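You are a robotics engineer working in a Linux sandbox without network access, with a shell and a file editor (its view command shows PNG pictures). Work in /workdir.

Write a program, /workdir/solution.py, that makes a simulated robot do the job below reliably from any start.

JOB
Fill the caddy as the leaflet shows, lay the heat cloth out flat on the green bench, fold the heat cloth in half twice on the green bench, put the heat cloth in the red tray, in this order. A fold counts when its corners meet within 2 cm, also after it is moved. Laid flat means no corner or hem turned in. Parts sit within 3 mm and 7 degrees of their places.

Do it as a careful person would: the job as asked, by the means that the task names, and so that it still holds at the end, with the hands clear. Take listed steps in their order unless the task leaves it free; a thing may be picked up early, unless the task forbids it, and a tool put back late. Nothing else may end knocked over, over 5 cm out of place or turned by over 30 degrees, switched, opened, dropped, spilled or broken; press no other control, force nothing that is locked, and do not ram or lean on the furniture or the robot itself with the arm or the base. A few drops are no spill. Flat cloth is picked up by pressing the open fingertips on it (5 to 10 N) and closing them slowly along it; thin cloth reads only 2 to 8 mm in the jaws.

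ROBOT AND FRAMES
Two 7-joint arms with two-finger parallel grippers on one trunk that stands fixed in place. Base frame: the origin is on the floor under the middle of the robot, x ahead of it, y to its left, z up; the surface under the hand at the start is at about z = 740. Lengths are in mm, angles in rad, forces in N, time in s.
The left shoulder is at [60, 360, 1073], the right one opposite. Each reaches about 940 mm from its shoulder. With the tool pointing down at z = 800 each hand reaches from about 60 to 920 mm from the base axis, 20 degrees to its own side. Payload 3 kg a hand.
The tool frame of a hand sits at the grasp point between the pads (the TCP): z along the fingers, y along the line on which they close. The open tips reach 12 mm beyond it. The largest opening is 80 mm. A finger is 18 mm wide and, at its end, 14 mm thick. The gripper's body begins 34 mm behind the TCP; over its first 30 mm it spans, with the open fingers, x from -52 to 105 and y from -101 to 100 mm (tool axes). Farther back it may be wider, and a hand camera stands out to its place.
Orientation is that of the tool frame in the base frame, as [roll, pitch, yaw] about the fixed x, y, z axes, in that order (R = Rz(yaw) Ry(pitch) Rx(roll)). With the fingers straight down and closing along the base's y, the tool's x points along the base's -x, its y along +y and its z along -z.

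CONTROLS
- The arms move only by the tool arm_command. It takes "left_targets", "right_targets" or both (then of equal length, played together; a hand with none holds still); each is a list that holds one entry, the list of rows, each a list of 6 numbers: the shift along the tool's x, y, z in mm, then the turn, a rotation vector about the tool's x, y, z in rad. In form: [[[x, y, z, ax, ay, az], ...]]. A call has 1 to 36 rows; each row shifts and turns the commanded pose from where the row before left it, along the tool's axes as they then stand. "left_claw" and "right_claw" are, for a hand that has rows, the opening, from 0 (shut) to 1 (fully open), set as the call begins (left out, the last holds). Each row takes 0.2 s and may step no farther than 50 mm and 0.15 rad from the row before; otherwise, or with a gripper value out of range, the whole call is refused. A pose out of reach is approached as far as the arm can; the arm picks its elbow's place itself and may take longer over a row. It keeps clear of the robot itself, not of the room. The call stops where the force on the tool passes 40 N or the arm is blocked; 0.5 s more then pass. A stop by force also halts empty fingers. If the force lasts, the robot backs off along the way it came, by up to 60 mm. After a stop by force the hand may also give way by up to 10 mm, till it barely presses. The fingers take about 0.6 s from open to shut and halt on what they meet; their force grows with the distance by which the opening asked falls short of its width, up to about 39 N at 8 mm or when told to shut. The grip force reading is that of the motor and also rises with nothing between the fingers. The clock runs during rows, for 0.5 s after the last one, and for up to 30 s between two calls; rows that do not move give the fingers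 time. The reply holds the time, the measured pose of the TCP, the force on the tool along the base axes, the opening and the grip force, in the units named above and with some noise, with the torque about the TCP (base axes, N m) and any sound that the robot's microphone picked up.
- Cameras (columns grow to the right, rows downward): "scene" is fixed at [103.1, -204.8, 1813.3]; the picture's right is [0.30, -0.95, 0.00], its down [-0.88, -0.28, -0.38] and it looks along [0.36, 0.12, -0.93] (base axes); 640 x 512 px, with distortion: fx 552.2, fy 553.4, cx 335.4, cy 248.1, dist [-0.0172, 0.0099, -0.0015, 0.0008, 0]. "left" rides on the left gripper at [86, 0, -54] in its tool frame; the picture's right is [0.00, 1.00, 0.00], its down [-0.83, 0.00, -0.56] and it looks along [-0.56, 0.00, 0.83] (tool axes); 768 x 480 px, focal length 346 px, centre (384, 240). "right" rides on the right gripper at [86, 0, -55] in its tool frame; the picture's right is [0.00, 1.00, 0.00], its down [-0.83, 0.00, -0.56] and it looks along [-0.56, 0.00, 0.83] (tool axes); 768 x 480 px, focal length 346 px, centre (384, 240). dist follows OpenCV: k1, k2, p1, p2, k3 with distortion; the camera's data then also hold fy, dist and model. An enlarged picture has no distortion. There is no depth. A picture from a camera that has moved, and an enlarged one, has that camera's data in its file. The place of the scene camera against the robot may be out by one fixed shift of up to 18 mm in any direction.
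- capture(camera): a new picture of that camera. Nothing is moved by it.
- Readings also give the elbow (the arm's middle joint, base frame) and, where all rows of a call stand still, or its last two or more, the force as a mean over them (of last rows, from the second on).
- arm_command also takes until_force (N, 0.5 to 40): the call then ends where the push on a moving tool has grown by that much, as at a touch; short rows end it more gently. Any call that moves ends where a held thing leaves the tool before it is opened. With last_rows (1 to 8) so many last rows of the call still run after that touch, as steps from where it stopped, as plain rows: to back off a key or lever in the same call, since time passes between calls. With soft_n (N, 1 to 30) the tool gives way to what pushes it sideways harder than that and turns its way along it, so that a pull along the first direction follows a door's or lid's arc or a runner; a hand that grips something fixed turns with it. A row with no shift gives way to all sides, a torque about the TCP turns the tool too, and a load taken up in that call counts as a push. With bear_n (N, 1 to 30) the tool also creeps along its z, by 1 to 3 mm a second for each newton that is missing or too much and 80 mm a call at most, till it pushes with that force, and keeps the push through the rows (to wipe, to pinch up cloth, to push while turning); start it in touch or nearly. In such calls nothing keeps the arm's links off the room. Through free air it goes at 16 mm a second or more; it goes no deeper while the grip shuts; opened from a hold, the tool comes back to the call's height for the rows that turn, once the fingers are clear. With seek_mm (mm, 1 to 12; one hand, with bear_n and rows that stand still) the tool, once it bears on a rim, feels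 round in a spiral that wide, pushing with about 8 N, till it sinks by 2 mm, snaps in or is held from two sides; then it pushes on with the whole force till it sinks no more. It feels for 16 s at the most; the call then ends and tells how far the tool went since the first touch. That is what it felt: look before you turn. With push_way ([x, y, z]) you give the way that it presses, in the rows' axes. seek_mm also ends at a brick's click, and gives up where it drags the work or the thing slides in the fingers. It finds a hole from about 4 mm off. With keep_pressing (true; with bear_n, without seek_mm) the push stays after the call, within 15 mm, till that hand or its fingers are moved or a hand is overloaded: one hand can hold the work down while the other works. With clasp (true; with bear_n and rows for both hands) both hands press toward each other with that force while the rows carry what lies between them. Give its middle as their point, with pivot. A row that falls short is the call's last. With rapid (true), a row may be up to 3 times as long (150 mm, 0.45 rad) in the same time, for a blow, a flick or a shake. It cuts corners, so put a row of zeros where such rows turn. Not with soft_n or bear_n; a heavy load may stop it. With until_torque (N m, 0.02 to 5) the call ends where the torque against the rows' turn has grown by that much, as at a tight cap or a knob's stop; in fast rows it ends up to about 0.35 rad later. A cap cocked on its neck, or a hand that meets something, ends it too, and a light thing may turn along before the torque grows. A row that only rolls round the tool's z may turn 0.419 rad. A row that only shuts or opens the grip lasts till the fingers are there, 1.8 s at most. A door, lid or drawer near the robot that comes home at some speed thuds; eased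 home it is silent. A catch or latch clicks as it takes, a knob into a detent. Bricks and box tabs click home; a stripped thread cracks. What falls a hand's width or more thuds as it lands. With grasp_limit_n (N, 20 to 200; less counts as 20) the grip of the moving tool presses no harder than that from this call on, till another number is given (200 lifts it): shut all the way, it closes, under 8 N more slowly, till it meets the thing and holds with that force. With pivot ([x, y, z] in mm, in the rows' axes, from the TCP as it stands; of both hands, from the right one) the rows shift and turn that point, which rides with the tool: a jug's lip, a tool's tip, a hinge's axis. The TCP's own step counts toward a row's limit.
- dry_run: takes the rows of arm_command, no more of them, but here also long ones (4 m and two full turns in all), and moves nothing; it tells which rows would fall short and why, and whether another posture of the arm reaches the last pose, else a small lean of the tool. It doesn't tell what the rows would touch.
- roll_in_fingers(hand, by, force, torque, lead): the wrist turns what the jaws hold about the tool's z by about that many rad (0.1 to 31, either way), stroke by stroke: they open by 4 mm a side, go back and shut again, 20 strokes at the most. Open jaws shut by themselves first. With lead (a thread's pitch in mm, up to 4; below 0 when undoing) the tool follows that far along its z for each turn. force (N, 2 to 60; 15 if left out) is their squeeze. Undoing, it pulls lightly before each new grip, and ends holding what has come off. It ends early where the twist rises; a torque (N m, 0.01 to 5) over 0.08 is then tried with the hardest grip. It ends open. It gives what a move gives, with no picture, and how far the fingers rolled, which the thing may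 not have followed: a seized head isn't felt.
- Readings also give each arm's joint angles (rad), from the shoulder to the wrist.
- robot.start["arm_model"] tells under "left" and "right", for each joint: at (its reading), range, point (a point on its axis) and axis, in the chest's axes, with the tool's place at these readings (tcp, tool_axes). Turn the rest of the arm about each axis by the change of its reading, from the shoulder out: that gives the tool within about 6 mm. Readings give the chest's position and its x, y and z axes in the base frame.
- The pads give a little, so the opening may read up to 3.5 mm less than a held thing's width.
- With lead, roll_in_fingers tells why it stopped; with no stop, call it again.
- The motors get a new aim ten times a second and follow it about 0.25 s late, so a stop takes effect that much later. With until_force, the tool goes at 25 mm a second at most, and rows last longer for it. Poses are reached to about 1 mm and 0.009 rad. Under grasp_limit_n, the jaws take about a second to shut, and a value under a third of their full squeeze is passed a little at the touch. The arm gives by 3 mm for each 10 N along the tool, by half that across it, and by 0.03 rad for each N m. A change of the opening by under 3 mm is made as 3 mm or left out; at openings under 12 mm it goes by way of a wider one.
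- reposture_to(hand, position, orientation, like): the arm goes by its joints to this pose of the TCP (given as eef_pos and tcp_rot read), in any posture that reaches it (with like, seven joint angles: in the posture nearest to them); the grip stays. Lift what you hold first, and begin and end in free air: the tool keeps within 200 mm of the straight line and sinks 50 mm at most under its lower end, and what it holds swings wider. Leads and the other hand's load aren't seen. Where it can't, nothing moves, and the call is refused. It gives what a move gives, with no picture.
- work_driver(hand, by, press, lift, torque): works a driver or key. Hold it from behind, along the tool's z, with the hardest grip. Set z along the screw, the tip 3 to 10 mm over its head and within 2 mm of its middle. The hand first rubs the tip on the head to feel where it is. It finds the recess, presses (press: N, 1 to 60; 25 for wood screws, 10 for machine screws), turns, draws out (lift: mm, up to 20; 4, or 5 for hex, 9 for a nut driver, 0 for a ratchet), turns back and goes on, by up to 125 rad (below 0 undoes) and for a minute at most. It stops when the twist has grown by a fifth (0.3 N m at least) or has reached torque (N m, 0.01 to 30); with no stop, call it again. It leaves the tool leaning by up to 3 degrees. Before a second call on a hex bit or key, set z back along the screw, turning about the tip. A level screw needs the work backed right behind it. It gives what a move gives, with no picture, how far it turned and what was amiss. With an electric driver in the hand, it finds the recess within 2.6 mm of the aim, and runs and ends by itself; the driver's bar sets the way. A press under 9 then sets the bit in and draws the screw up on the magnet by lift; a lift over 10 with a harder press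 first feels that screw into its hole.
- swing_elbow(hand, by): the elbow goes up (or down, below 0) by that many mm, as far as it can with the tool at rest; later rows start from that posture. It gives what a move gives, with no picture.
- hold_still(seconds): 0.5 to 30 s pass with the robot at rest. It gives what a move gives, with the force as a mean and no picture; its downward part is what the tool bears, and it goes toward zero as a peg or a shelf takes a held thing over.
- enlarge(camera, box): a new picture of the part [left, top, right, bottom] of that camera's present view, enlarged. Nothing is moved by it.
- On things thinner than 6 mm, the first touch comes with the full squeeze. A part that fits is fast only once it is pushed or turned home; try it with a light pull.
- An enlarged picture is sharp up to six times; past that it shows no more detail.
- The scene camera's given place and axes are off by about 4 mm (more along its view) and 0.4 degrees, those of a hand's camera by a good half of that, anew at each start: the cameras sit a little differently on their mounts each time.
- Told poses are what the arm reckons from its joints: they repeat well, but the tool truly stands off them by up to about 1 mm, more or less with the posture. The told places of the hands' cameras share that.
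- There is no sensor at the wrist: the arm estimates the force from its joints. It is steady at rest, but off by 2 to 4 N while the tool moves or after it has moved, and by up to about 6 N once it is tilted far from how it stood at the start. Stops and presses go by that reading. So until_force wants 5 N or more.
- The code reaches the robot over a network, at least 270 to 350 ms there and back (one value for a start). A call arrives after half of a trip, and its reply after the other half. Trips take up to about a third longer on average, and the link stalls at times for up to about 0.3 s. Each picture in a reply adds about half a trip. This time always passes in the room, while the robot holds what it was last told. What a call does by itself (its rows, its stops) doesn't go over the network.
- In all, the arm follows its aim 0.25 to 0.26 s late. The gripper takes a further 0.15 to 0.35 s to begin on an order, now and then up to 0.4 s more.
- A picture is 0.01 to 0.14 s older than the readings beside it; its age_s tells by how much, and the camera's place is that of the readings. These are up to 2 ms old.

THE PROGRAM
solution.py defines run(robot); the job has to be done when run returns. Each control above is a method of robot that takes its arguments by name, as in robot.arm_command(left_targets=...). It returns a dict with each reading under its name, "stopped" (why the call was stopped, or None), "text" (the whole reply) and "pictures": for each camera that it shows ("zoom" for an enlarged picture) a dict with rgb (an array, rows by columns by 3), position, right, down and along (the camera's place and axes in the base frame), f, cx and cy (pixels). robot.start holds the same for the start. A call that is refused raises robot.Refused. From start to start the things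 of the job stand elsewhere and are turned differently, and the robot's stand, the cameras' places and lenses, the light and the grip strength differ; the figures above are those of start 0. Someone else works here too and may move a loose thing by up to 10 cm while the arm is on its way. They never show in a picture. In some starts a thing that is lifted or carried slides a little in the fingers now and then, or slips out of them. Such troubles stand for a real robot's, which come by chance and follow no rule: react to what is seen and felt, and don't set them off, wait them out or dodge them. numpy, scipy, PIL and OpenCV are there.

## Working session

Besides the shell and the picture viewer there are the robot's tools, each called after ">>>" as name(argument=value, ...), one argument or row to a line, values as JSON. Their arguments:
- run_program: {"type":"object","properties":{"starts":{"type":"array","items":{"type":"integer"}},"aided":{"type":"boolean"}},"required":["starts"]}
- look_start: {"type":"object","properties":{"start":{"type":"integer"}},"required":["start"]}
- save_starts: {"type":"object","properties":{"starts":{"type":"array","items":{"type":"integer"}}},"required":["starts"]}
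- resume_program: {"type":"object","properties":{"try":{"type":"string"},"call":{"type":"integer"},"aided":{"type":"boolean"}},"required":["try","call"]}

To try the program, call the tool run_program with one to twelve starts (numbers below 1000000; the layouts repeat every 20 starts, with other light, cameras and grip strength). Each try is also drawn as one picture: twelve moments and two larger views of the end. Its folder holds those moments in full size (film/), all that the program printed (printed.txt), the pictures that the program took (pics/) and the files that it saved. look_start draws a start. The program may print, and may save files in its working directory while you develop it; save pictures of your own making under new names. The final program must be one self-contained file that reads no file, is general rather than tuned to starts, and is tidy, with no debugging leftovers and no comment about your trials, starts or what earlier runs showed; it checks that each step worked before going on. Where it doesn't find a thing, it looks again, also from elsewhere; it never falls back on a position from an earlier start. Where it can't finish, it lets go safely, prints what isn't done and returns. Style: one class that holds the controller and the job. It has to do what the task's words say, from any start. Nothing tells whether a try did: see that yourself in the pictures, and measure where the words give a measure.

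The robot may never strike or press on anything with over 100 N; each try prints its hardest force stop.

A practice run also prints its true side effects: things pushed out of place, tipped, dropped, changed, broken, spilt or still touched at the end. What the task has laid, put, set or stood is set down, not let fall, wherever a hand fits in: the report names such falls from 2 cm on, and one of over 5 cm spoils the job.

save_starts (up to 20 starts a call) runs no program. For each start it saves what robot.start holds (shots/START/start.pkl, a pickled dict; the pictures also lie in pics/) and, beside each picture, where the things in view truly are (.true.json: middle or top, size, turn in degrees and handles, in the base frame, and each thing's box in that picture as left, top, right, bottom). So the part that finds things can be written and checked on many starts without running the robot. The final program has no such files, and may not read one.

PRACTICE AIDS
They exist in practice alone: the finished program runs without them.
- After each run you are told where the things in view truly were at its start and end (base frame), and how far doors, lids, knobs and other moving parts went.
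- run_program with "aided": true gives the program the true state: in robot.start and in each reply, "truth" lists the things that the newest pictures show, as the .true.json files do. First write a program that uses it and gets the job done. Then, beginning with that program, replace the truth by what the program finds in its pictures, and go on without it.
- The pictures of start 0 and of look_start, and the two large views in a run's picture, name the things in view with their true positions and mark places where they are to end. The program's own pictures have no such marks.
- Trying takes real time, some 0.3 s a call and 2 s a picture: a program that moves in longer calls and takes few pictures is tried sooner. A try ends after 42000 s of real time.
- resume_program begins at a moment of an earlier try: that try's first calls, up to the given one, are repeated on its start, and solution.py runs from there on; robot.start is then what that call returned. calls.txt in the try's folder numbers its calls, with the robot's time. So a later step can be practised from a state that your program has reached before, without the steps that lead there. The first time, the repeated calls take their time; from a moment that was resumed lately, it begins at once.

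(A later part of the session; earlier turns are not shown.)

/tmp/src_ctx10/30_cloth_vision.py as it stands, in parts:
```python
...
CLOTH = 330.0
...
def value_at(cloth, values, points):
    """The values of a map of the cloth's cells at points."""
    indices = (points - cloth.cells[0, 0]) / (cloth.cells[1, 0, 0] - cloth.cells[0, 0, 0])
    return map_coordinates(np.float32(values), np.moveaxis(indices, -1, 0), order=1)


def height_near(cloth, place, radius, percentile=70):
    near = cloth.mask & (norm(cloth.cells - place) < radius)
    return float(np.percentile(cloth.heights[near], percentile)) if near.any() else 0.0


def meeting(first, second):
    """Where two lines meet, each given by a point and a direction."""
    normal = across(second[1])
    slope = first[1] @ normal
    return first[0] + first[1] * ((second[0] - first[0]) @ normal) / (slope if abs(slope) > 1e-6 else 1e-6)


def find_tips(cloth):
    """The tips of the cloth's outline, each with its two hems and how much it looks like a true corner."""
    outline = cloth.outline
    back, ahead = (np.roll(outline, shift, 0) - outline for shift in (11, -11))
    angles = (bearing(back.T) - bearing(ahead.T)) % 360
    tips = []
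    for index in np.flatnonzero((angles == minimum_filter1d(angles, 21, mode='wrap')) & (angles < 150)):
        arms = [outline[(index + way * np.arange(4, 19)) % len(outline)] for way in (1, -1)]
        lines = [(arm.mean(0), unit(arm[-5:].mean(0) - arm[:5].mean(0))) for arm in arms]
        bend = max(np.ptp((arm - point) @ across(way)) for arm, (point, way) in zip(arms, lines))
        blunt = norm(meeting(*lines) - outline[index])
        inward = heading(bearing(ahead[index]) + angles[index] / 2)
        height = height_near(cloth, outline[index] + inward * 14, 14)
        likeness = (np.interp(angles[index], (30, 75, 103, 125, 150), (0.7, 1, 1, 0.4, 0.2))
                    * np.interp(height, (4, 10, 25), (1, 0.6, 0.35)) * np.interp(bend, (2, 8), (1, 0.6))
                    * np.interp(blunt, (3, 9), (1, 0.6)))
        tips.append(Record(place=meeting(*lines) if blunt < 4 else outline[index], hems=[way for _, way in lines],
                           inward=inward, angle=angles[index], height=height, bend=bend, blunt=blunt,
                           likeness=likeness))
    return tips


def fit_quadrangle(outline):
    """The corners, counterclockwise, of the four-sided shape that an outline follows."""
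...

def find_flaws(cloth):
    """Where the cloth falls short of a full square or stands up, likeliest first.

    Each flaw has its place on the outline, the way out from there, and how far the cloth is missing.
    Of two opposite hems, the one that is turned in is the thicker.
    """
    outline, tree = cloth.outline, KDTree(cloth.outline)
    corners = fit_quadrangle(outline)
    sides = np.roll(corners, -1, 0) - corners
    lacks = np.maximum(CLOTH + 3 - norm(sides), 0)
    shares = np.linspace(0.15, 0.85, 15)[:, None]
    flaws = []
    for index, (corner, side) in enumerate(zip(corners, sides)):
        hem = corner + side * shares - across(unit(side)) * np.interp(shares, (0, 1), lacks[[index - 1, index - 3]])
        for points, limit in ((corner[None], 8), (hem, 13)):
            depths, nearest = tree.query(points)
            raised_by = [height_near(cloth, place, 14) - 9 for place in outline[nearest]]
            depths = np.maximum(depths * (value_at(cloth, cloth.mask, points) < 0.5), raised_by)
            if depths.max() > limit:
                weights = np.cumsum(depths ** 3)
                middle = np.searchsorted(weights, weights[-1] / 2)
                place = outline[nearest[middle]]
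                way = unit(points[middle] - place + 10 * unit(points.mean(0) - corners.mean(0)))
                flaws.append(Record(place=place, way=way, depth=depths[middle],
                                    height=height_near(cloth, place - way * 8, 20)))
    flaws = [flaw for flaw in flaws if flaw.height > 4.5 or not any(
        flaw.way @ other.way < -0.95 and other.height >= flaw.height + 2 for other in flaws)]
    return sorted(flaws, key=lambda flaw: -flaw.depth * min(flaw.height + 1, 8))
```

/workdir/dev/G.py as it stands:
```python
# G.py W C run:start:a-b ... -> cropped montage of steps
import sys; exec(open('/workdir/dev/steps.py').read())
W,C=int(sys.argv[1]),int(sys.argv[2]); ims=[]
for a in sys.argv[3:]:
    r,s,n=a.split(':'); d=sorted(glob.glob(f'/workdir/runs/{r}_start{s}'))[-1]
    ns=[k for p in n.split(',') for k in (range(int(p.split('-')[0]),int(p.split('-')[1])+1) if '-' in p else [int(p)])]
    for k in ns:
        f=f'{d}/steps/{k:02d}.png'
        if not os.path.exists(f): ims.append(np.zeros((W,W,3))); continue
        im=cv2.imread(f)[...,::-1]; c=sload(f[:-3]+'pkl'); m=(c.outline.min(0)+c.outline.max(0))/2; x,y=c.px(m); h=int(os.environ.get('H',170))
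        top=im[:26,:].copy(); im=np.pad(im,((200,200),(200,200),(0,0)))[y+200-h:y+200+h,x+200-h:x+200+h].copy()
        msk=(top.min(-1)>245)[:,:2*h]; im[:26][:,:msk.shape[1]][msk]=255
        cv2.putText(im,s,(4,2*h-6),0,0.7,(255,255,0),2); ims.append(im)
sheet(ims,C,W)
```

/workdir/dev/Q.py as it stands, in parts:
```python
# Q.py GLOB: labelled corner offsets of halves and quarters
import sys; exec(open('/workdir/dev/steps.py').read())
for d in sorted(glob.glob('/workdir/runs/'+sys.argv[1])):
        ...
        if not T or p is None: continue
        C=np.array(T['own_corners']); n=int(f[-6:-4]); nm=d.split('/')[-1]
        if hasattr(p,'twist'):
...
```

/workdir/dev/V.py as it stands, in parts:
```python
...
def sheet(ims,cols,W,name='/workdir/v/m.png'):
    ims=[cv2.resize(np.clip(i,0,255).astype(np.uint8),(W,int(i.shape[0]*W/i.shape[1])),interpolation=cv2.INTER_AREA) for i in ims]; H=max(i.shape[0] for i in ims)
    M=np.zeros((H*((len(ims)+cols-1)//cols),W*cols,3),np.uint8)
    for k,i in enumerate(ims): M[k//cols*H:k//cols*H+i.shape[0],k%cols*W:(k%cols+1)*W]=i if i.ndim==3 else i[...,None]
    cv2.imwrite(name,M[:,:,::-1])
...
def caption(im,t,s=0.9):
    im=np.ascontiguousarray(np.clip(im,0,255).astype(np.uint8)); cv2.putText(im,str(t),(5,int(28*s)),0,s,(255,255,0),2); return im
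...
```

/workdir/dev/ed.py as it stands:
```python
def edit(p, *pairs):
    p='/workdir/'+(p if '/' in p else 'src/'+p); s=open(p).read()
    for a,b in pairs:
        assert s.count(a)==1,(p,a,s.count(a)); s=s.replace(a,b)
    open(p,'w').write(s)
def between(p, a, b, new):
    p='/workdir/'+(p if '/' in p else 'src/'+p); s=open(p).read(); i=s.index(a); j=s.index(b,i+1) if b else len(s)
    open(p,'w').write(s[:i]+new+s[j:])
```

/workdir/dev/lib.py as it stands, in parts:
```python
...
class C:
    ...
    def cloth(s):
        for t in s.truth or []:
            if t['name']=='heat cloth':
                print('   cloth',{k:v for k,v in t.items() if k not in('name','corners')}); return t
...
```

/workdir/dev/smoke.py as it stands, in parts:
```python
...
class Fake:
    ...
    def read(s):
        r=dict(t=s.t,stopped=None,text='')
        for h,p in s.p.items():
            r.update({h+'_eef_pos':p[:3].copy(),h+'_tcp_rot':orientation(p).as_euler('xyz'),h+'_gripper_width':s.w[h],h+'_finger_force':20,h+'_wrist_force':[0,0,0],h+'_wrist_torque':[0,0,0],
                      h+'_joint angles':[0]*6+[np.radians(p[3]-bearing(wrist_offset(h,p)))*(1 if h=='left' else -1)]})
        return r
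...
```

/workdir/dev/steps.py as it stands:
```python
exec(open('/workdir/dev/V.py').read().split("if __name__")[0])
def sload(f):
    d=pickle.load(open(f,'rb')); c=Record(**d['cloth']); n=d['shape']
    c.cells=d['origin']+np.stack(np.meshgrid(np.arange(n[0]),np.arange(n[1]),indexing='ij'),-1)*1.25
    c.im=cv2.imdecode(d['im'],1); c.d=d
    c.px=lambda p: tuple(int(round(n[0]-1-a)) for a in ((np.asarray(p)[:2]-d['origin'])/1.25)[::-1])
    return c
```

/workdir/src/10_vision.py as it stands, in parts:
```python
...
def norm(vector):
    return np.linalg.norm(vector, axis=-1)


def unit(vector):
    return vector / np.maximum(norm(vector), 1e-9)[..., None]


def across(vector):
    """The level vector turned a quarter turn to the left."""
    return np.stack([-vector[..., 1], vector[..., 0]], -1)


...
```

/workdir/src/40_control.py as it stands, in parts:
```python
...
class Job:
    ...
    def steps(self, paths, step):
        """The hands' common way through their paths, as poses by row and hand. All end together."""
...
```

```bash
cd /workdir && grep -n "grasp_limit" src/*.py; cat src/50_caddy.py; grep -B1 -A4 "4.8, 2.5)\|5.3, 5.9)\|5.0, 7.1)" runs/088*/log.txt | cut -c1-220
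```

```text
    # ------------------------------------------------------------ filling the caddy

    def survey(self, shift=0.0):
        """Views of the whole work area, with the bench, the leaflet, the tray and the caddy found in them."""
        views = [self.look_from((x - shift / 2, y + shift), 1230, pitch) for x, y, pitch in (
            (450, -20, 34), (450, 250, 34), (450, 520, 34), (570, 540, 15), (570, 300, 15), (570, 60, 15))]
        self.cameras['left'].cast = colour_cast(views)
        for view in views:
            view.cast = self.cameras['left'].cast
        self.bench = find_bench(views)
        self.leaflet = find_leaflet(views, self.bench)
        self.tray = find_tray(views, self.bench)
        self.parking['right'][1] = max(self.tray[1] - 60, -480)
        self.caddy, _ = find_caddy(views, self.bench, (220, -250), (900, 720))
        cells = grid((200, -300), (900, 700), 10).reshape(-1, 2)
        self.covered = cells[blend(views, 'bench', at(cells, BENCH))[0] < 0.3]
        return views

    def calibrate_camera(self):
        """Use the caddy as a target, to learn how the left camera truly sits on its mount."""
        views = []
        for yaw, side, height in ((0, -90, 1040), (0, 50, 930), (-90, 0, 930), (-180, 0, 930)):
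            self.reach('left', tool_pose(placed((-25, side), (*self.caddy[:2], yaw)), height, yaw), 930, opening=80)
            views.append(self.look('left', at(self.caddy, CADDY_TOP), 90))
        fit = calibrate(views, self.caddy)
        if fit is None:
            return None
        self.cameras['left'].error, self.caddy = fit
        return dot_colours(views, self.caddy)

    def room_at(self, cells):
        """How far places are from the caddy, the leaflet and the tray."""
        return np.min([gap(box(self.caddy, np.negative(CADDY_HALF), CADDY_HALF), cells),
                       gap(box(self.leaflet, (0, -210), (193, 210)), cells),
                       gap(box(self.tray, (-115, -115), (115, 115)), cells)], 0)

    def find_loose(self, views, names):
        """Find the named parts where they stand on the bench."""
        cells = grid((200, -400), (900, 720), 2.5).reshape(-1, 2)
        cells = cells[(gap(self.bench, cells) < 0) & (self.room_at(cells) > 8)]
        for view in views:
            mount(view, self.cameras['left'].error)
        self.loose = [Record(name=name, pose=pose, sure=score > 0.5 and not self.failed_at(pose))
                      for name in dict.fromkeys(names)
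                      for pose, score in find_parts(views, name, cells, names.count(name)) if score > 0.28]

    def failed_at(self, pose):
        """Whether a close look or a grip has already failed at about this place or tool pose."""
        return any(len(other) == len(pose) and norm((other - pose)[[0, 1, *range(3, len(pose))]]) < 30 for other in self.failures)

    def hole_pose(self, hole):
        return np.append(placed(hole, self.caddy), self.caddy[2])

    def fill_caddy(self):
        """Tubes by the dots at their holes, then the candles, the block and the glue."""
        for shift in (0, 50, -50):
            views = self.survey(shift)
            colours = self.calibrate_camera()
            if colours:
                break
        else:
            raise Unfinished('the caddy was not found')
        places = dict(zip(colours, TUBE_HOLES))
        waiting = [Record(name=name, hole=hole, step=step, failures=0) for name, hole, step in zip(
            TUBE_COLOURS + ('candle', 'candle', 'block', 'glue'),
            [places[colour] for colour in TUBE_COLOURS] + CANDLE_HOLES + [BLOCK_HOLE, GLUE_HOLE],
            (1, 1, 1, 1, 2, 2, 3, 4))]
        self.find_loose(views, [slot.name for slot in waiting])
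        while waiting:
            slot = min(waiting, key=lambda slot: (slot.step, slot.failures // 3))
            if self.seat_part(slot):
                waiting.remove(slot)
                self.seated.append(slot)
                waiting = waiting or self.empty_slots()
                if len(self.loose) >= len(waiting):
                    continue
            slot.failures += 1
            if slot.failures > 8:
                raise Unfinished(f'the {slot.name} part could not be put in the caddy')
            views = self.survey(40 * (slot.failures % 3 - 1))
            self.find_loose(views, [slot.name for slot in waiting])
            if slot in waiting and not any(part.sure for part in self.loose if part.name == slot.name):
                self.right_part(views, slot.name)

    def empty_slots(self):
        """Look down on the caddy, and give back the slots in which no part shows."""
        self.loose, empty = [], self.seated
        for shift in ((0, 0), (-50, 40), (-50, -40)):
            views = [self.look_from(self.caddy[:2] + shift, 1200, target=at(self.caddy, CADDY_TOP + 50), half=110)]
            empty = [slot for slot in empty if top_shows(views, slot.name, self.hole_pose(slot.hole), HOLE_FLOOR) < 0.3]
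            if not empty:
                break
        self.seated = [slot for slot in self.seated if slot not in empty]
        return empty

    def seat_part(self, slot):
        """Take a part to its hole, by way of a free spot on the bench if one grip will not do."""
        parts = [part for part in self.loose if part.name == slot.name]
        if not parts:
            return False
        part = max(parts, key=lambda part: (
            part.sure, clearance(tool_pose(part.pose, 810), 30, self.obstacles(part))[0]))
        plan = self.plan_transfer(part, self.hole_pose(slot.hole), HOLE_FLOOR)
        if plan is None and self.move_aside(part):
            plan = self.plan_transfer(part, self.hole_pose(slot.hole), HOLE_FLOOR)
        if not (plan and self.pick_part(part, plan)):
            return False
        if self.insert_part(part, plan, slot.hole):
            return True
        if self.holds(part):
            self.set_down(part, plan.place[4])
        return False

    def free_spot(self):
        """A pose on the bench, in easy reach and clear of everything, turned as the caddy is."""
        cells = grid((250, -200), (750, 700), 20).reshape(-1, 2)
        cells = cells[np.abs(norm(cells - SHOULDERS['left'][:2]) - 480) < 100]
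        room = np.minimum(KDTree(np.vstack([self.obstacles()[:, :2], self.covered])).query(cells)[0],
                          -gap(self.bench, cells))
        return np.append(cells[(np.minimum(room, 140) - 0.05 * norm(cells - self.caddy[:2])).argmax()], self.caddy[2])

    def plan_transfer(self, part, goal, floor):
        """The best way to take a part to a goal that the arm can follow, or None."""
        for plan in plan_transfers(part.name, part.pose, goal, floor, self.obstacles(part)):
            path = np.vstack([self.way('left', self.pose('left'), plan.pick, 930),
                              self.way('left', plan.pick, plan.place, plan.carry)])
            if self.can_follow({'left': path}):
                return plan
        return None

    def move_aside(self, part):
        """Stand a part on a free spot."""
        plan = self.plan_transfer(part, self.free_spot(), BENCH)
        return bool(plan) and self.pick_part(part, plan) and self.set_down(part, plan.place[4])

    def pick_part(self, part, plan):
        """Look closely at a standing part and grip it."""
        kind = PARTS[part.name]
        above = raised(plan.pick, max(895, BENCH + kind.height + 65))
        for stand in (above, within_reach('left', above[None] + (0, 0, 30, np.sign(-40 - above[3]) * 50, 0, 0))[0]):
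            self.reach('left', stand, 930, 2 * kind.radius + 14)
            pose, sure = fit_part(self.look('left', at(part.pose, BENCH + kind.height / 2), 70), part.name, part.pose)
            self.note('fit', part.name, pose, sure)
            if sure > 0.52:
                yaw = plan.pick[3] + (wrap(pose[2] - plan.pick[3], 90) if kind.square else 0)
                grip = tool_pose(pose[:2] + heading(yaw) * plan.shift, plan.pick[2], yaw, plan.pick[4])
                return self.move({'left': raised(grip, above[2] - 10)}) and self.take(part, grip, at(pose, BENCH))
        self.failures.append(part.pose)
        return False

    def take(self, part, grip, foot):
        """Come down on a part and grip it. Notes where its foot then is in the tool's frame."""
        opening = self.width('left')
        if not self.move({'left': grip}, step=22, rest=1):
            return False
        self.grip(['left'], 0)
        if not self.holds(part):
            self.grip(['left'], opening)
            return False
        tcp, turn = self.tool('left')
        part.foot = turn.inv().apply(foot - tcp) * (1, 0, 1)
        self.loose = [other for other in self.loose if other is not part]
        return True

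    def holds(self, part):
        return abs(self.width('left') - 2 * PARTS[part.name].radius + 1) < 3

    def foot(self, part):
        """Where the foot of the held part is."""
        tcp, turn = self.tool('left')
        return tcp + turn.apply(part.foot)

    def carry(self, part, place, height, pose):
        """Bring the held part over a place. False if it is no longer in the fingers."""
        goal = pose_with(part.foot, at(place, height), pose)
        self.travel('left', goal, goal[2] - height + CARRY)
        return self.holds(part)

    def lower(self, part, place, height, pose):
        """Lower the foot of the held part toward a place and height, till it touches."""
        self.move({'left': pose_with(part.foot, at(place, height), pose)}, step=5, until_force=6)
        self.note('depth', self.foot(part)[2], self.force('left'), self.width('left'))

    def let_go(self):
        self.grip(['left'], self.width('left') + 5)
        self.move({'left': raised(self.pose('left'), 930)}, step=22)

    def set_down(self, part, pitch, upright=True):
        """Put the held part on a free spot of the bench, with the hand at a pitch."""
        spot, now = self.free_spot(), self.pose('left')
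        height = pose_with(part.foot, at(spot, BENCH), tool_pose(spot, 0, 0, pitch))[2]
        poses, room, cost = grip_options(part.name, spot, height, pitch, 0, 40, self.obstacles())
        cost = cost - np.minimum(room, 30) + 0.05 * np.abs(poses[:, 3] - bearing(spot[:2] - SHOULDERS['left'][:2]) + 75)
        for pose in poses[np.argsort(cost)[:np.sum(room > 8)]][::1 if PARTS[part.name].square else 4]:
            if self.can_follow({'left': self.way('left', now, pose, height - BENCH + CARRY)}):
                break
        else:
            raise Unfinished(f'there is no place to set the {part.name} part down')
        if not self.carry(part, spot, BENCH + 30, pose):
            return False
        self.lower(part, spot, BENCH - 10, pose)
        part.pose, part.sure = np.append(self.foot(part)[:2], spot[2]), True
        self.let_go()
        if upright:
            self.loose.append(part)
        return True

    def right_part(self, views, name):
        """Look for a part that lies on the bench, and stand it up."""
        doubtful = [part for part in self.loose if part.name == name]
        self.loose = [part for part in self.loose if part.name != name]
        cells = grid((200, -250), (900, 720), 3)
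        allowed = (gap(self.bench, cells) < 10) & (self.room_at(cells) > 3) & ~heap(views, cells)
        for part in self.loose:
            allowed &= (norm(cells - part.pose[:2]) > 25) | (not part.sure)
        for _ in range(3):
            part = Record(name=name, pose=find_lying(views, name, cells, allowed)[0])
            allowed &= norm(cells - part.pose[:2]) > 45
            for _ in range(3):
                part.pose = self.inspect_lying(name, part.pose)
                if part.pose is None:
                    break
                if self.handle_lying(part):
                    return
        self.loose += doubtful

    def inspect_lying(self, name, rough):
        """The pose of a lying part from close above, or None if it is not there."""
        yaw = bearing(rough[:2] - SHOULDERS['left'][:2])
        view = self.look_from(rough, 1100, yaw=yaw, target=at(rough, BENCH), half=110)
        cells = grid(rough[:2] - 100, rough[:2] + 100, 1.5)
        pose, score = find_lying([view], name, cells, (self.room_at(cells) > 3) & ~heap([view], cells))
        self.note('lying', name, pose, score)
        return top_forward(view, name, pose) if score > 0.45 else None

    def handle_lying(self, part):
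        """Stand a lying part up (then True), or else make room around it."""
        for plan in plan_rightings(part.name, part.pose, self.obstacles()):
            if not self.failed_at(plan.pick) and self.can_follow({'left': self.way('left', self.pose('left'), plan.pick, 960)}):
                self.note('righting', plan)
                if (self.travel('left', raised(plan.pick, 900), 960, 2 * PARTS[part.name].radius + 16)
                        and self.take(part, plan.pick, plan.foot)):
                    return self.set_down(part, plan.pitch, plan.upright) and plan.upright
                self.failures.append(plan.pick)
                self.reset_posture('left')
                return False
        near = [other for other in self.loose if norm(other.pose[:2] - part.pose[:2]) < 150]
        if near:
            self.move_aside(min(near, key=lambda other: norm(other.pose[:2] - part.pose[:2])))
        return False

    def refit_caddy(self, part):
        """Measure the caddy again, with a part in the hand. False if it was not where it had been."""
        def view_of(half):
            view = self.look('left', at(self.caddy, CADDY_TOP), half)
            hide(view, self.foot(part) + list(product((-17, 17), (-17, 17), (-15, PARTS[part.name].height))))
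            return view

        view = view_of(100)
        for slot in self.seated:
            hide(view, part_points(slot.name, self.hole_pose(slot.hole), HOLE_FLOOR))
        pose, share = fit_outline([view], caddy_outline, self.caddy, (6, 4, 2, 1.2), True)
        self.note('caddy', pose - self.caddy, share)
        if share > 0.55:
            self.caddy = pose
            return True
        self.move({'left': within_reach('left', raised([self.pose('left')], 1120))}, rest=1)
        self.caddy, _ = find_caddy([view_of(500)], self.bench, self.caddy[:2] - 240, self.caddy[:2] + 240)
        return False

    def insert_part(self, part, plan, hole):
        """Carry the held part over its hole, aim, and lower it till it stands in it."""
        planned = self.caddy[2]
        for _ in range(3):
            back = heading(plan.place[3]) * min(plan.place[4], 0) * 4  # keeps the caddy in view
            if not self.carry(part, self.hole_pose(hole)[:2] + back, CARRY, plan.place):
                return False
            if self.refit_caddy(part):
                break
        else:
            return False
        pose = plan.place + (0, 0, 0, wrap(self.caddy[2] - planned), 0, 0)
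        place = self.hole_pose(hole)
        if not (self.move({'left': [pose_with(part.foot, at(place, height), pose)
                                    for height in (CARRY, CADDY_TOP + 30)]}, step=22)
                and self.move({'left': pose_with(part.foot, at(place, CADDY_TOP + 18), pose)}, step=6, rest=1)):
            return False
        for seek in (3, 6, 0):
            self.lower(part, place, HOLE_FLOOR + (plan.drop or -5), pose)
            held = self.holds(part)
            if not held or self.foot(part)[2] < CADDY_TOP - 6:
                self.let_go()
                return held or self.is_seated(part.name, hole)
            if seek:
                down = orientation(pose).inv().apply(-UP).tolist()
                self.grip(['left'], 0, rows=3, bear_n=8, seek_mm=seek, push_way=down)
                place = self.foot(part)
        return False

    def is_seated(self, name, hole):
        """Whether the hand's camera, from where it is, shows the part standing on the hole's floor."""
        pose = self.hole_pose(hole)
        view = self.look('left', at(pose, HOLE_FLOOR + PARTS[name].height / 2), 80)
        fit, sure = fit_part(view, name, pose, HOLE_FLOOR)
        self.note('seated', name, fit - pose, sure)
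        return sure > 0.45 and norm(fit[:2] - pose[:2]) < 3
runs/088_start119/log.txt-[1822] pressed [('right', (756.3), ([ 0.5, -0.7,  8.4]))]
runs/088_start119/log.txt:[1832] pinch [('right', (756.9), 5.3, 5.9)]
runs/088_start119/log.txt-[1838] folding [5.3] ([[0, 0, 54], [6, 5, 56], [13, 53, 57], [0, 27, 49]], [55])
runs/088_start119/log.txt-[1842] folding [5.3] ([[0, 0, 21], [2, 7, 21], [-9, 58, 24], [-10, 26, 15]], [59])
runs/088_start119/log.txt-[1845] folding [5.3] ([[0, 0, 0], [13, -7, 0], [26, 31, 0], [2, 19, 4]], [40])
runs/088_start119/log.txt-[1848] folding [5.3] ([[0, 0, 0], [11, -10, 0], [27, 20, 0], [4, 16, 10]], [34])
--
runs/088_start124/log.txt-[1473] pressed [('right', (756.5), ([-1.1, -0.5,  8.8]))]
runs/088_start124/log.txt:[1484] pinch [('right', (758.2), 4.8, 2.5)]
runs/088_start124/log.txt-[1489] square [ 540. -190.    0.] 45.0 [ 542. -522.    0.] ATTEMPT 3
runs/088_start124/log.txt-[1512] cloth (([ 574.29, -144.09]), (0.5120379935720845))
runs/088_start124/log.txt-[1512] flaws [(([ 656., -125.]), 167, 9.0), (([ 487., -143.]), 161, 5.0), (([501.,  23.]), 11, 7.0), (([614.,  19.]), 12, 6.0), (([ 608., -305.]), 12, 5.0)]
runs/088_start124/log.txt-[1525] STEP 27 [[502.0, 27.0, 741.0], [496.0, -310.0, 748.0], [500.0, -309.0, 741.0], [508.0, 27.0, 741.0]] {'right': (([ 651., -291.,  752.,  135.,    0.,    0.]), 55), 'left': (([ 651.,   -1.,
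--
runs/088_start132/log.txt-[874] pressed [('right', (756.4), ([-0.9,  0.2,  7.1]))]
runs/088_start132/log.txt:[884] pinch [('right', (757.4), 5.0, 7.1)]
runs/088_start132/log.txt-[890] folding [5.0] ([[0, 0, 52], [-15, 5, 51], [-16, -22, 53], [-13, 11, 59]], [34])
runs/088_start132/log.txt-[894] folding [5.0] ([[0, 0, 18], [-12, 0, 18], [-7, -26, 20], [-17, 6, 26]], [34])
runs/088_start132/log.txt-[897] folding [5.0] ([[0, 0, 2], [-14, -8, 1], [-18, -17, 0], [-14, -9, 2]], [25])
runs/088_start132/log.txt-[900] folding [5.0] ([[0, 0, 2], [-10, -3, 0], [-14, -11, 0], [-14, -10, 3]], [18])
```

```bash
cd /workdir && python dev/Q.py '08[2-8]*' | tr -d "'" ; H=110 python dev/G.py 440 4 088:121:9 088:126:11 087:116:4 088:132:12-20
```

```text
087_start116 3 HALF    {OB: (163, 168, 1), IB: (160, 162, 0), IT: (161, -173, 0), OT: (165, -166, 1)}
087_start116 5 QUARTER {OB: (156, 161, 1), IB: (169, 151, 0), IT: (179, 154, 1), OT: (169, 159, 4)} 24.0
088_start119 7 HALF    {OB: (169, 160, 11), IB: (164, 167, 0), IT: (152, -165, 2), OT: (154, -174, 0)}
088_start119 15 HALF    {OB: (165, 164, 12), IB: (167, 160, 1), IT: (149, -177, 0), OT: (166, -162, 4)}
088_start119 32 HALF    {OB: (164, 168, 12), IB: (158, 169, 9), IT: (165, -168, 0), OT: (169, -167, 0)}
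088_start120 12 HALF    {OB: (161, 167, 5), IB: (90, 145, 0), IT: (150, -175, 2), OT: (153, -161, 16)}
088_start121 7 HALF    {OB: (165, 169, 4), IB: (165, 162, 0), IT: (157, -176, 0), OT: (163, -165, 1)}
088_start121 9 QUARTER {OB: (162, 154, 0), IB: (174, 150, 0), IT: (184, 149, 0), OT: (174, 156, 3)} 22.0
088_start124 8 HALF    {OB: (158, 156, 0), IB: (163, 177, 0), IT: (173, -159, 0), OT: (125, -180, 2)}
088_start124 26 HALF    {OB: (166, 166, 6), IB: (159, 165, 0), IT: (153, -170, 0), OT: (163, -170, 0)}
088_start126 9 HALF    {OB: (165, 173, 1), IB: (161, 165, 0), IT: (162, -162, 3), OT: (169, -163, 6)}
088_start126 11 QUARTER {OB: (164, 157, 0), IB: (172, 156, 1), IT: (177, 149, 5), OT: (170, 161, 7)} 16.0
088_start128 20 HALF    {OB: (161, 167, 16), IB: (162, 170, 0), IT: (145, -150, 0), OT: (163, -164, 2)}
088_start128 22 QUARTER {OB: (158, 111, 0), IB: (179, 137, 4), IT: (159, 132, 3), OT: (163, 158, 6)} 48.0
088_start129 24 HALF    {OB: (160, 169, 19), IB: (160, 167, 12), IT: (164, -170, 2), OT: (157, -162, 22)}
088_start129 26 QUARTER {OB: (157, 162, 1), IB: (175, 153, 0), IT: (181, 152, 7), OT: (173, 148, 27)} 33.0
088_start130 47 HALF    {OB: (163, 166, 10), IB: (160, 167, 4), IT: (159, -170, 2), OT: (164, -169, 11)}
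088_start132 10 HALF    {OB: (166, 170, 7), IB: (162, 167, 0), IT: (161, -169, 0), OT: (166, -162, 0)}
088_start132 12 QUARTER {OB: (164, 160, 0), IB: (173, 161, 0), IT: (181, 152, 2), OT: (165, 160, 3)} 19.0
```

View /workdir/v/m.png

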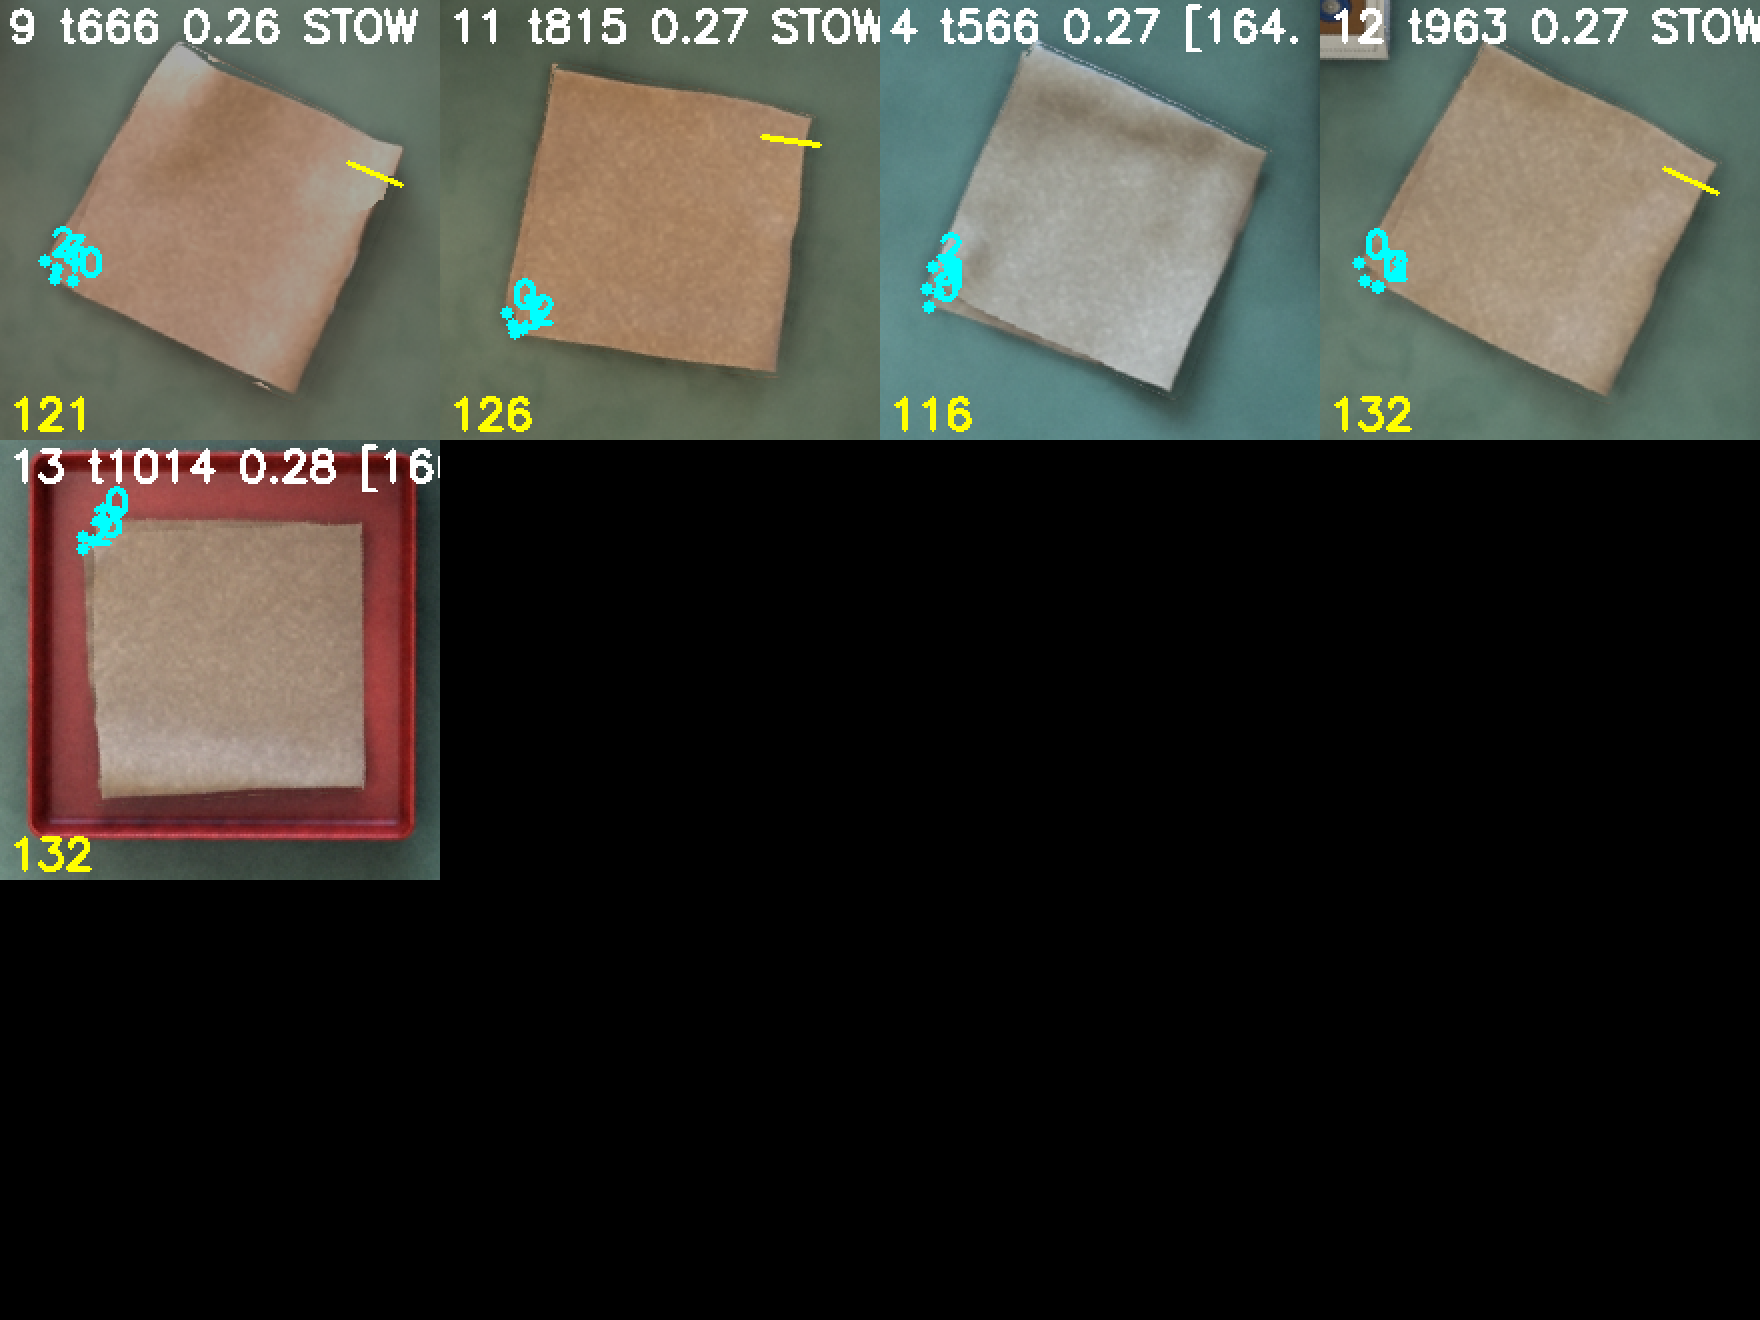

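```bash
cd /workdir && cp -r src /tmp/src_088 && cat > /tmp/e1.py <<'E'
exec(open('/workdir/dev/ed.py').read())
edit('30_cloth_vision.py',
 ("np.interp(height, (4, 10, 25), (1, 0.6, 0.35))", "np.interp(height, (6, 12, 25), (1, 0.6, 0.35))"),
 ('''    """The tips of the cloth's outline, each with its two hems and how much it looks like a true corner."""
    outline = cloth.outline
''','''    """The tips of the cloth's outline, each with its two hems and how much it looks like a true corner.

    Where the cloth lies doubled along a diagonal, the tip near its middle is two corners, one on the other.
    """
    outline = cloth.outline
    triangular = cloth.share > max(0.42, 0.84 * cv2.minEnclosingTriangle(np.float32(outline[:, None]))[0] / CLOTH ** 2)
'''),
 ('''                           inward=inward, angle=angles[index], height=height, bend=bend, blunt=blunt,
                           likeness=likeness))''','''                           inward=inward, angle=angles[index], height=height, bend=bend, likeness=likeness,
                           doubled=triangular and norm(outline[index] - cloth.centre) < 195))'''))
between('30_cloth_vision.py','def find_flaws',None,'''def find_corners(cloth):
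    """The corners of a cloth that lies four-sided: where each should be, its true tip, and the way out."""
    corners = fit_quadrangle(cloth.outline)
    sides = unit(np.roll(corners, -1, 0) - corners)
    ways = unit(np.roll(sides, 1, 0) - sides)
    return corners, cloth.outline[(cloth.outline @ ways.T).argmax(0)], ways


def flaw_at(cloth, place, way, lack):
    """What is amiss at a place on the outline: how much cloth is lacking there, and how far it stands up.

    It is a tent if the edge is lower than the cloth behind it, and a curl otherwise.
    """
    edge, behind = (height_near(cloth, place - way * depth, 6, 50) for depth in (6, 22))
    return Record(place=place, way=way, lack=lack, height=max(edge, behind), tent=behind > max(edge + 2, 8),
                  thickness=height_near(cloth, place - way * 8, 20))


def find_flaws(cloth):
    """Where the cloth falls short of a full square or stands up, worst first.

    Of two opposite hems that may be the cause of a lack, the one that is turned in is the thicker.
    """
    tree, (corners, tips, ways) = KDTree(cloth.outline), find_corners(cloth)
    ends = np.where(norm(tips - corners)[:, None] > 9, corners, tips)
    sides = np.roll(ends, -1, 0) - ends
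    lacks = np.maximum(CLOTH - 2 - norm(sides), 0)
    shares = np.linspace(0.12, 0.88, 17)[:, None]
    flaws = []
    for index, (corner, end, side) in enumerate(zip(corners, ends, sides)):
        outward = -across(unit(side))
        hem = end + side * shares + outward * np.interp(shares, (0, 1), lacks[[index - 1, index - 3]])
        for points, way, (most, highest) in ((corner[None], ways[index], (9, 8.5)), (hem, outward, (11, 13))):
            depths, nearest = tree.query(points)
            depths *= value_at(cloth, cloth.mask, points) < 0.5
            found = [flaw_at(cloth, place, unit(point - place + 10 * way) if depth else way, depth)
                     for point, place, depth in zip(points, cloth.outline[nearest], depths)]
            sizes = np.array([max(flaw.lack / most, flaw.height / highest) for flaw in found])
            weights = np.cumsum(sizes ** 3 * (sizes > 1))
            if weights[-1]:
                flaws.append(found[np.searchsorted(weights, weights[-1] / 2)])
    flaws = [flaw for flaw in flaws if flaw.thickness > 4.5 or not any(
        flaw.way @ other.way < -0.95 and other.thickness >= flaw.thickness + 2 for other in flaws)]
    return sorted(flaws, key=lambda flaw: -max(flaw.lack, flaw.height) * min(flaw.thickness + 1, 8))
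''')
E
python /tmp/e1.py && cat > dev/tflaw.py <<'E'
exec(open('/workdir/dev/steps.py').read())
for f in sorted(sum((glob.glob(f'/workdir/runs/{g}/steps/*.pkl') for g in sys.argv[1:]),[])):
    c=sload(f)
    if c.share<0.96 or (c.d['plan'] and not hasattr(c.d['plan'],'stroke') and len(c.d['plan'].pinches)==2 and list(c.d['plan'].pinches.values())[0].kind=='fold'): continue
    fl=find_flaws(c); C=np.array(c.d['truth']['own_corners']); q=fit_quadrangle(c.outline)
    def nm(w):
        d=norm(C[:,:2]-w.place); i=np.argsort(d)
        return f'c{i[0]}' if abs(w.way@unit(q[1]-q[0]))%1>0.4 and abs(w.way@unit(q[1]-q[0]))<0.92 else 'h'+''.join(map(str,sorted(np.argsort(-(C[:,:2]@w.way))[:2])))
    print(f.split('start')[1][:-4].replace('/steps/','.'),f'{c.share:.2f}','z',(C[:,2]-741).round().astype(int),'L',norm(np.roll(C,-1,0)-C).round().astype(int),' '.join(f"{nm(w)}:{w.lack:.0f}h{w.height:.0f}{'T' if w.tent else ''}" for w in fl))
E
python dev/tflaw.py '088_start11[89]' '088_start12[01469]' '088_start132' | head -80
```

```text
118.05 0.99 z [0 0 4 0] L [316 310 329 334] c1:11h8
118.09 1.01 z [ 0  0 13  0] L [316 323 329 338] c2:6h12 h12:13h5
118.10 1.02 z [ 0  0 13  0] L [320 323 328 338] c2:5h12
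119.03 1.01 z [ 3  0  1 14] L [333 322 316 332] h12:7h11 c3:2h11
119.04 1.01 z [ 3  0  0 14] L [333 324 316 332] h12:7h10 c3:2h10
119.11 1.00 z [14  3  5  0] L [321 328 338 317] c1:0h15T h01:3h14 c0:5h12
119.12 1.01 z [14  3  5  0] L [321 330 338 319] c0:4h10 c1:0h9T
119.26 0.97 z [ 0 25 12  0] L [318 302 328 337] h01:6h21T h12:8h21T c0:20h1 c2:0h15 h01:13h12 h03:11h9 h23:11h5
119.27 0.97 z [ 0 25 12  0] L [318 302 328 337] h01:6h23T c2:0h15 h01:13h14 h12:18h7 h23:12h5
119.28 0.98 z [ 0 23 11  0] L [322 304 329 337] c1:3h21 c2:0h15 h01:11h14 h12:16h4
119.29 1.02 z [0 5 0 0] L [326 328 335 337] h01:1h15 c1:0h9
119.38 0.99 z [0 0 0 9] L [295 313 328 329] h12:24h7 h03:24h7 c1:7h13 c0:5h11T c2:10h6
119.39 1.00 z [0 0 0 8] L [300 311 328 328] h03:18h8 h12:13h5 c0:6h10T c1:4h10 c2:10h4
119.40 1.00 z [0 0 0 8] L [299 312 328 328] h03:19h8 h12:13h8 c0:7h12T c1:4h10 c2:10h5
119.41 1.00 z [0 0 0 8] L [299 312 329 328] h03:19h8 h12:15h10 c1:4h13 c0:7h10T
119.45 0.98 z [ 0  0  0 19] L [304 311 308 324] h12:22h14 h12:12h17 h01:3h15 c3:0h14 c0:7h9 c2:5h9
119.51 0.96 z [13 28  8  0] L [291 291 334 325] h12:30h14 h03:23h7 c1:4h17T h01:0h14 c0:1h12
119.52 0.96 z [13 28  8  0] L [286 292 334 325] h12:30h15 h03:25h8 c1:3h19T c0:0h11
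119.53 0.96 z [13 28  8  0] L [285 292 334 328] h03:38h9 h12:31h17 h01:0h14 c0:1h11
119.54 0.98 z [13 29  6  0] L [290 295 334 329] h12:29h17 h03:29h9 c0:1h11 c1:0h9
119.55 0.97 z [ 0  0 13 26] L [322 280 312 318] c2:0h21T c1:17h14 h23:10h17 c3:6h17 h12:15h9 h01:17h5
119.56 0.99 z [ 0  0 18 25] L [320 287 317 322] c1:23h10 c2:1h19T h23:7h17 c3:5h14 h12:11h8
120.04 0.97 z [ 3 16  0  0] L [325 289 315 303] h23:32h17T h01:24h7 c3:18h14 c2:3h17 c1:5h15T h03:8h14T
120.05 0.97 z [ 3 16  0  0] L [327 290 314 303] h23:32h12 h01:24h7 c2:4h19T c3:18h13 c1:5h14T
120.06 0.98 z [ 2 16  0  0] L [329 291 301 303] h01:6h59T h23:29h11 c3:23h9 c2:3h21T c1:6h10
120.07 0.99 z [13 10  5 18] L [323 320 326 308] h01:9h17 c0:1h17 c3:15h14
120.08 0.99 z [13 10  5 14] L [323 321 331 318] h01:9h17 c0:2h15 h03:6h14 c3:6h12
120.09 1.00 z [ 9 10  5 14] L [324 322 331 319] h01:9h17 c0:1h13 c3:6h12
120.26 0.96 z [10 11  1  0] L [308 327 335 315] h12:29h17 h03:23h7 h01:15h12 c1:7h15 c0:0h14T
120.27 0.97 z [10  8  1  0] L [312 329 334 317] h12:26h19 c0:0h14T h01:12h8 h03:20h5 c1:7h12
120.28 0.98 z [10  8  1  0] L [313 329 334 315] h12:25h19 c0:0h14T h03:18h6 c1:5h13 h01:13h8
120.29 0.98 z [10  8  1  0] L [314 329 334 316] h12:23h19 h03:18h7 c0:0h13T c1:5h13 h01:13h5
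120.30 0.98 z [9 7 1 0] L [316 330 334 316] h12:19h19 h03:16h7 c1:4h11 c0:0h10T
120.31 0.96 z [ 4  2  6 19] L [335 302 316 321] h23:23h11T h01:19h9 c3:7h15 h12:13h6 c0:11h2
120.32 0.97 z [ 4  2  4 19] L [335 301 319 320] h23:17h6 c3:6h14 c2:0h14T h01:14h8 h12:13h5 h03:14h6
120.33 0.98 z [ 4  2  8 19] L [335 304 321 320] c2:0h17T c3:6h15 h23:13h7 h01:12h8 h12:12h6
120.34 0.99 z [ 4  2  8 19] L [334 309 322 320] c3:7h17 c2:0h17T h23:13h13T h01:12h7
120.35 0.99 z [ 4  2  8 19] L [334 309 322 320] c2:0h19T c3:7h17 h23:13h13T h01:11h7
120.36 0.99 z [ 4  2  8 19] L [334 311 324 320] h01:5h55T c2:0h19T c3:7h17 h23:12h10
121.03 0.97 z [ 2  0 23  6] L [334 303 306 331] h23:29h8 c2:0h15 h12:14h9 h03:14h5 h01:21h4
121.04 1.01 z [2 0 0 5] L [333 322 325 330] 
124.03 1.02 z [0 0 4 7] L [331 314 333 328] c1:10h11
124.04 1.03 z [0 0 5 8] L [323 304 333 329] 
124.05 1.02 z [0 0 4 8] L [322 302 335 332] h03:1h14 c3:2h10
124.10 0.97 z [0 0 6 0] L [319 307 336 306] c0:8h15 h03:17h12T h01:8h11
124.11 0.99 z [0 0 6 0] L [321 307 336 328] h01:5h15 h01:5h12 h12:11h5
124.12 1.00 z [0 0 6 0] L [321 307 335 329] h01:3h14 c1:6h12
124.13 1.00 z [0 0 6 0] L [321 307 335 330] h01:2h14 c1:5h11
124.22 1.00 z [0 0 1 4] L [326 319 335 316] c1:8h10 c0:4h10T
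124.23 1.01 z [0 6 1 4] L [333 334 336 317] c0:2h12T
124.35 0.97 z [ 0 15  9  0] L [319 329 302 284] c3:114h0 h23:91h35 h23:69h3 h12:9h17 c2:4h15T c1:2h13
124.44 1.02 z [11  0  1 11] L [326 334 309 321] h01:0h19 c3:18h17T c0:1h16 h23:5h15
124.45 1.01 z [10  0  1  0] L [330 335 313 315] c3:11h14 h01:2h14 c0:3h13
124.46 1.01 z [10  0  1  0] L [330 335 315 315] h01:3h17 c3:12h14 c0:3h12
124.48 0.97 z [ 3  6 10 10] L [334 324 306 322] c3:12h7 h23:14h6 h03:12h5 h01:15h4
124.49 0.97 z [ 3  6 10 10] L [334 324 306 322] c3:12h7 h23:15h6 h01:15h5 h03:12h4
124.50 0.98 z [ 3  6 10 12] L [334 324 314 331] h03:12h6 h23:13h6 c2:0h9 c3:8h9
126.04 0.96 z [0 0 0 1] L [325 326 239 278] c3:61h13 h03:33h9 c3:31h13 c1:8h9 c0:17h2
126.05 1.01 z [0 0 0 3] L [325 326 337 320] h03:2h15 c1:8h10
126.06 1.01 z [0 0 0 3] L [326 333 337 321] h03:4h21
129.07 0.96 z [0 0 0 0] L [327 319 257 318] h23:75h10 c3:37h14 c3:34h13T h12:26h5
129.08 1.02 z [ 0  0  0 12] L [331 311 328 320] h01:13h9 c3:8h12
129.09 1.01 z [ 0  0  0 11] L [331 301 329 318] h01:11h14 c3:7h12 c1:11h5
129.11 1.01 z [ 9 19  1  1] L [322 320 332 325] h01:5h15 c0:2h9 c3:10h4
129.12 1.03 z [ 9 16  2  1] L [321 309 334 325] h01:2h17 c1:16h8 c0:0h10
129.13 1.01 z [ 4  0 19 10] L [337 321 325 328] h23:12h15T c2:0h14 c3:5h9
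129.15 0.97 z [ 4  0 11 11] L [335 327 332 290] h23:22h6 h01:23h4 c3:4h12 c2:0h9
129.16 0.97 z [ 4  0 11 11] L [335 327 332 290] h23:22h6 h01:23h5 h03:4h14 c3:4h11 c2:0h10
129.17 0.98 z [ 5  0 11 11] L [335 327 332 291] h23:21h5 h01:24h4 c3:4h10 c2:0h9
129.19 1.03 z [15 22  0  0] L [323 311 337 324] h01:0h15 c0:6h14 h01:13h12
129.20 1.03 z [15 18  0  0] L [327 328 337 324] h01:0h17 c0:4h17 c1:3h15
129.21 1.04 z [10 18  0  0] L [327 328 337 329] c1:3h17 h01:0h14 c0:0h12
132.05 0.96 z [0 0 0 7] L [331 289 325 334] h12:37h15 c1:26h7 h01:13h5
132.07 1.03 z [ 8 17  6  0] L [322 327 330 334] c1:2h17 c0:3h9
```

```bash
cd /workdir && cat > /tmp/t2.py <<'E'
exec(open('/workdir/dev/steps.py').read())
rows=[];ims=[]
for f in sorted(glob.glob('/workdir/runs/088*/steps/*.pkl')):
    c=sload(f)
    if c.share<0.96: continue
    C=np.array(c.d['truth']['own_corners']); q,tips,ways=find_corners(c); O=c.outline
    for k in range(4):
        i=norm(O-tips[k]).argmin(); 
        def loc(a,b):
            arms=[O[(i+w*np.arange(a,b))%len(O)] for w in (1,-1)]
            L=[(x.mean(0),unit(x[-4:].mean(0)-x[:4].mean(0))) for x in arms]; m=meeting(*L); return (m-tips[k])@ways[k]
        j=norm(C[:,:2]-q[k]).argmin(); ins=KDTree(O).query(C[j,:2])[0]*(1 if value_at(c,c.mask,C[j:j+1,:2])[0]>.5 else -1)
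        ext=(O@ways[k]); 
        # width of the tip 5 mm inside
        near=(norm(O-tips[k])<45)&(ext>ext.max()-5); wd=np.ptp(O[near]@across(ways[k]))
        rows.append((f.split('start')[1][:-4].replace('/steps/','.'),j,norm(C[j,:2]-tips[k]),ins,C[j,2]-741,norm(q[k]-tips[k]),loc(11,28),wd))
R=np.array([r[2:] for r in rows])
good=(R[:,0]<4)&(R[:,2]<5); bad=(R[:,0]>9)&(R[:,2]<3); print(good.sum(),bad.sum())
for n,k in (('gap',3),('loc',4),('wd',5)): print(n,np.percentile(R[good,k],[5,25,50,75,90,97,100]),np.percentile(R[bad,k],[0,5,10,25,50,75,95]))
seen=set()
for r,b in zip(rows,bad):
    key=(r[0][:3],r[1],round(r[2]/3))
    if b and r[5]<11 and key not in seen:
        seen.add(key); print(r[0],r[1],np.round(r[2:],0)); c=sload(f'/workdir/runs/088_start{r[0][:3]}/steps/{r[0][4:]}.pkl'); p=c.d['truth']['own_corners'][r[1]]; x,y=c.px(p)
        im=np.pad(c.im,((60,60),(60,60),(0,0)))[y+20:y+100,x+20:x+100]; im=cv2.resize(im,None,fx=3,fy=3); cv2.circle(im,(121,121),3,(0,255,255),-1); ims.append(caption(im,f'{r[0]} g{r[5]:.0f} l{r[6]:.0f} w{r[7]:.0f}',0.6))
sheet(ims[:21],7,240)
E
python /tmp/t2.py
```

```text
213 30
gap [ 2.09  3.29  4.93  7.    9.68 12.04 40.17] [ 5.2   5.83  6.12  8.45 16.11 23.61 72.94]
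loc [-2.73 -0.18  1.9   3.43  5.32  8.57 22.29] [-362.68   -6.65   -6.11   -0.66    2.81    6.42   14.73]
wd [ 8.86 10.69 12.58 14.9  17.17 19.46 37.09] [ 6.72  7.69  8.54 12.22 18.04 23.32 34.88]
119.38 1 [18.  1.  0.  9. -0. 12.]
124.04 1 [16. 14.  0.  8.  5. 20.]
124.13 1 [10.  3.  0.  6. -6.  9.]
129.09 1 [15.  7.  0. 11.  2. 15.]
```

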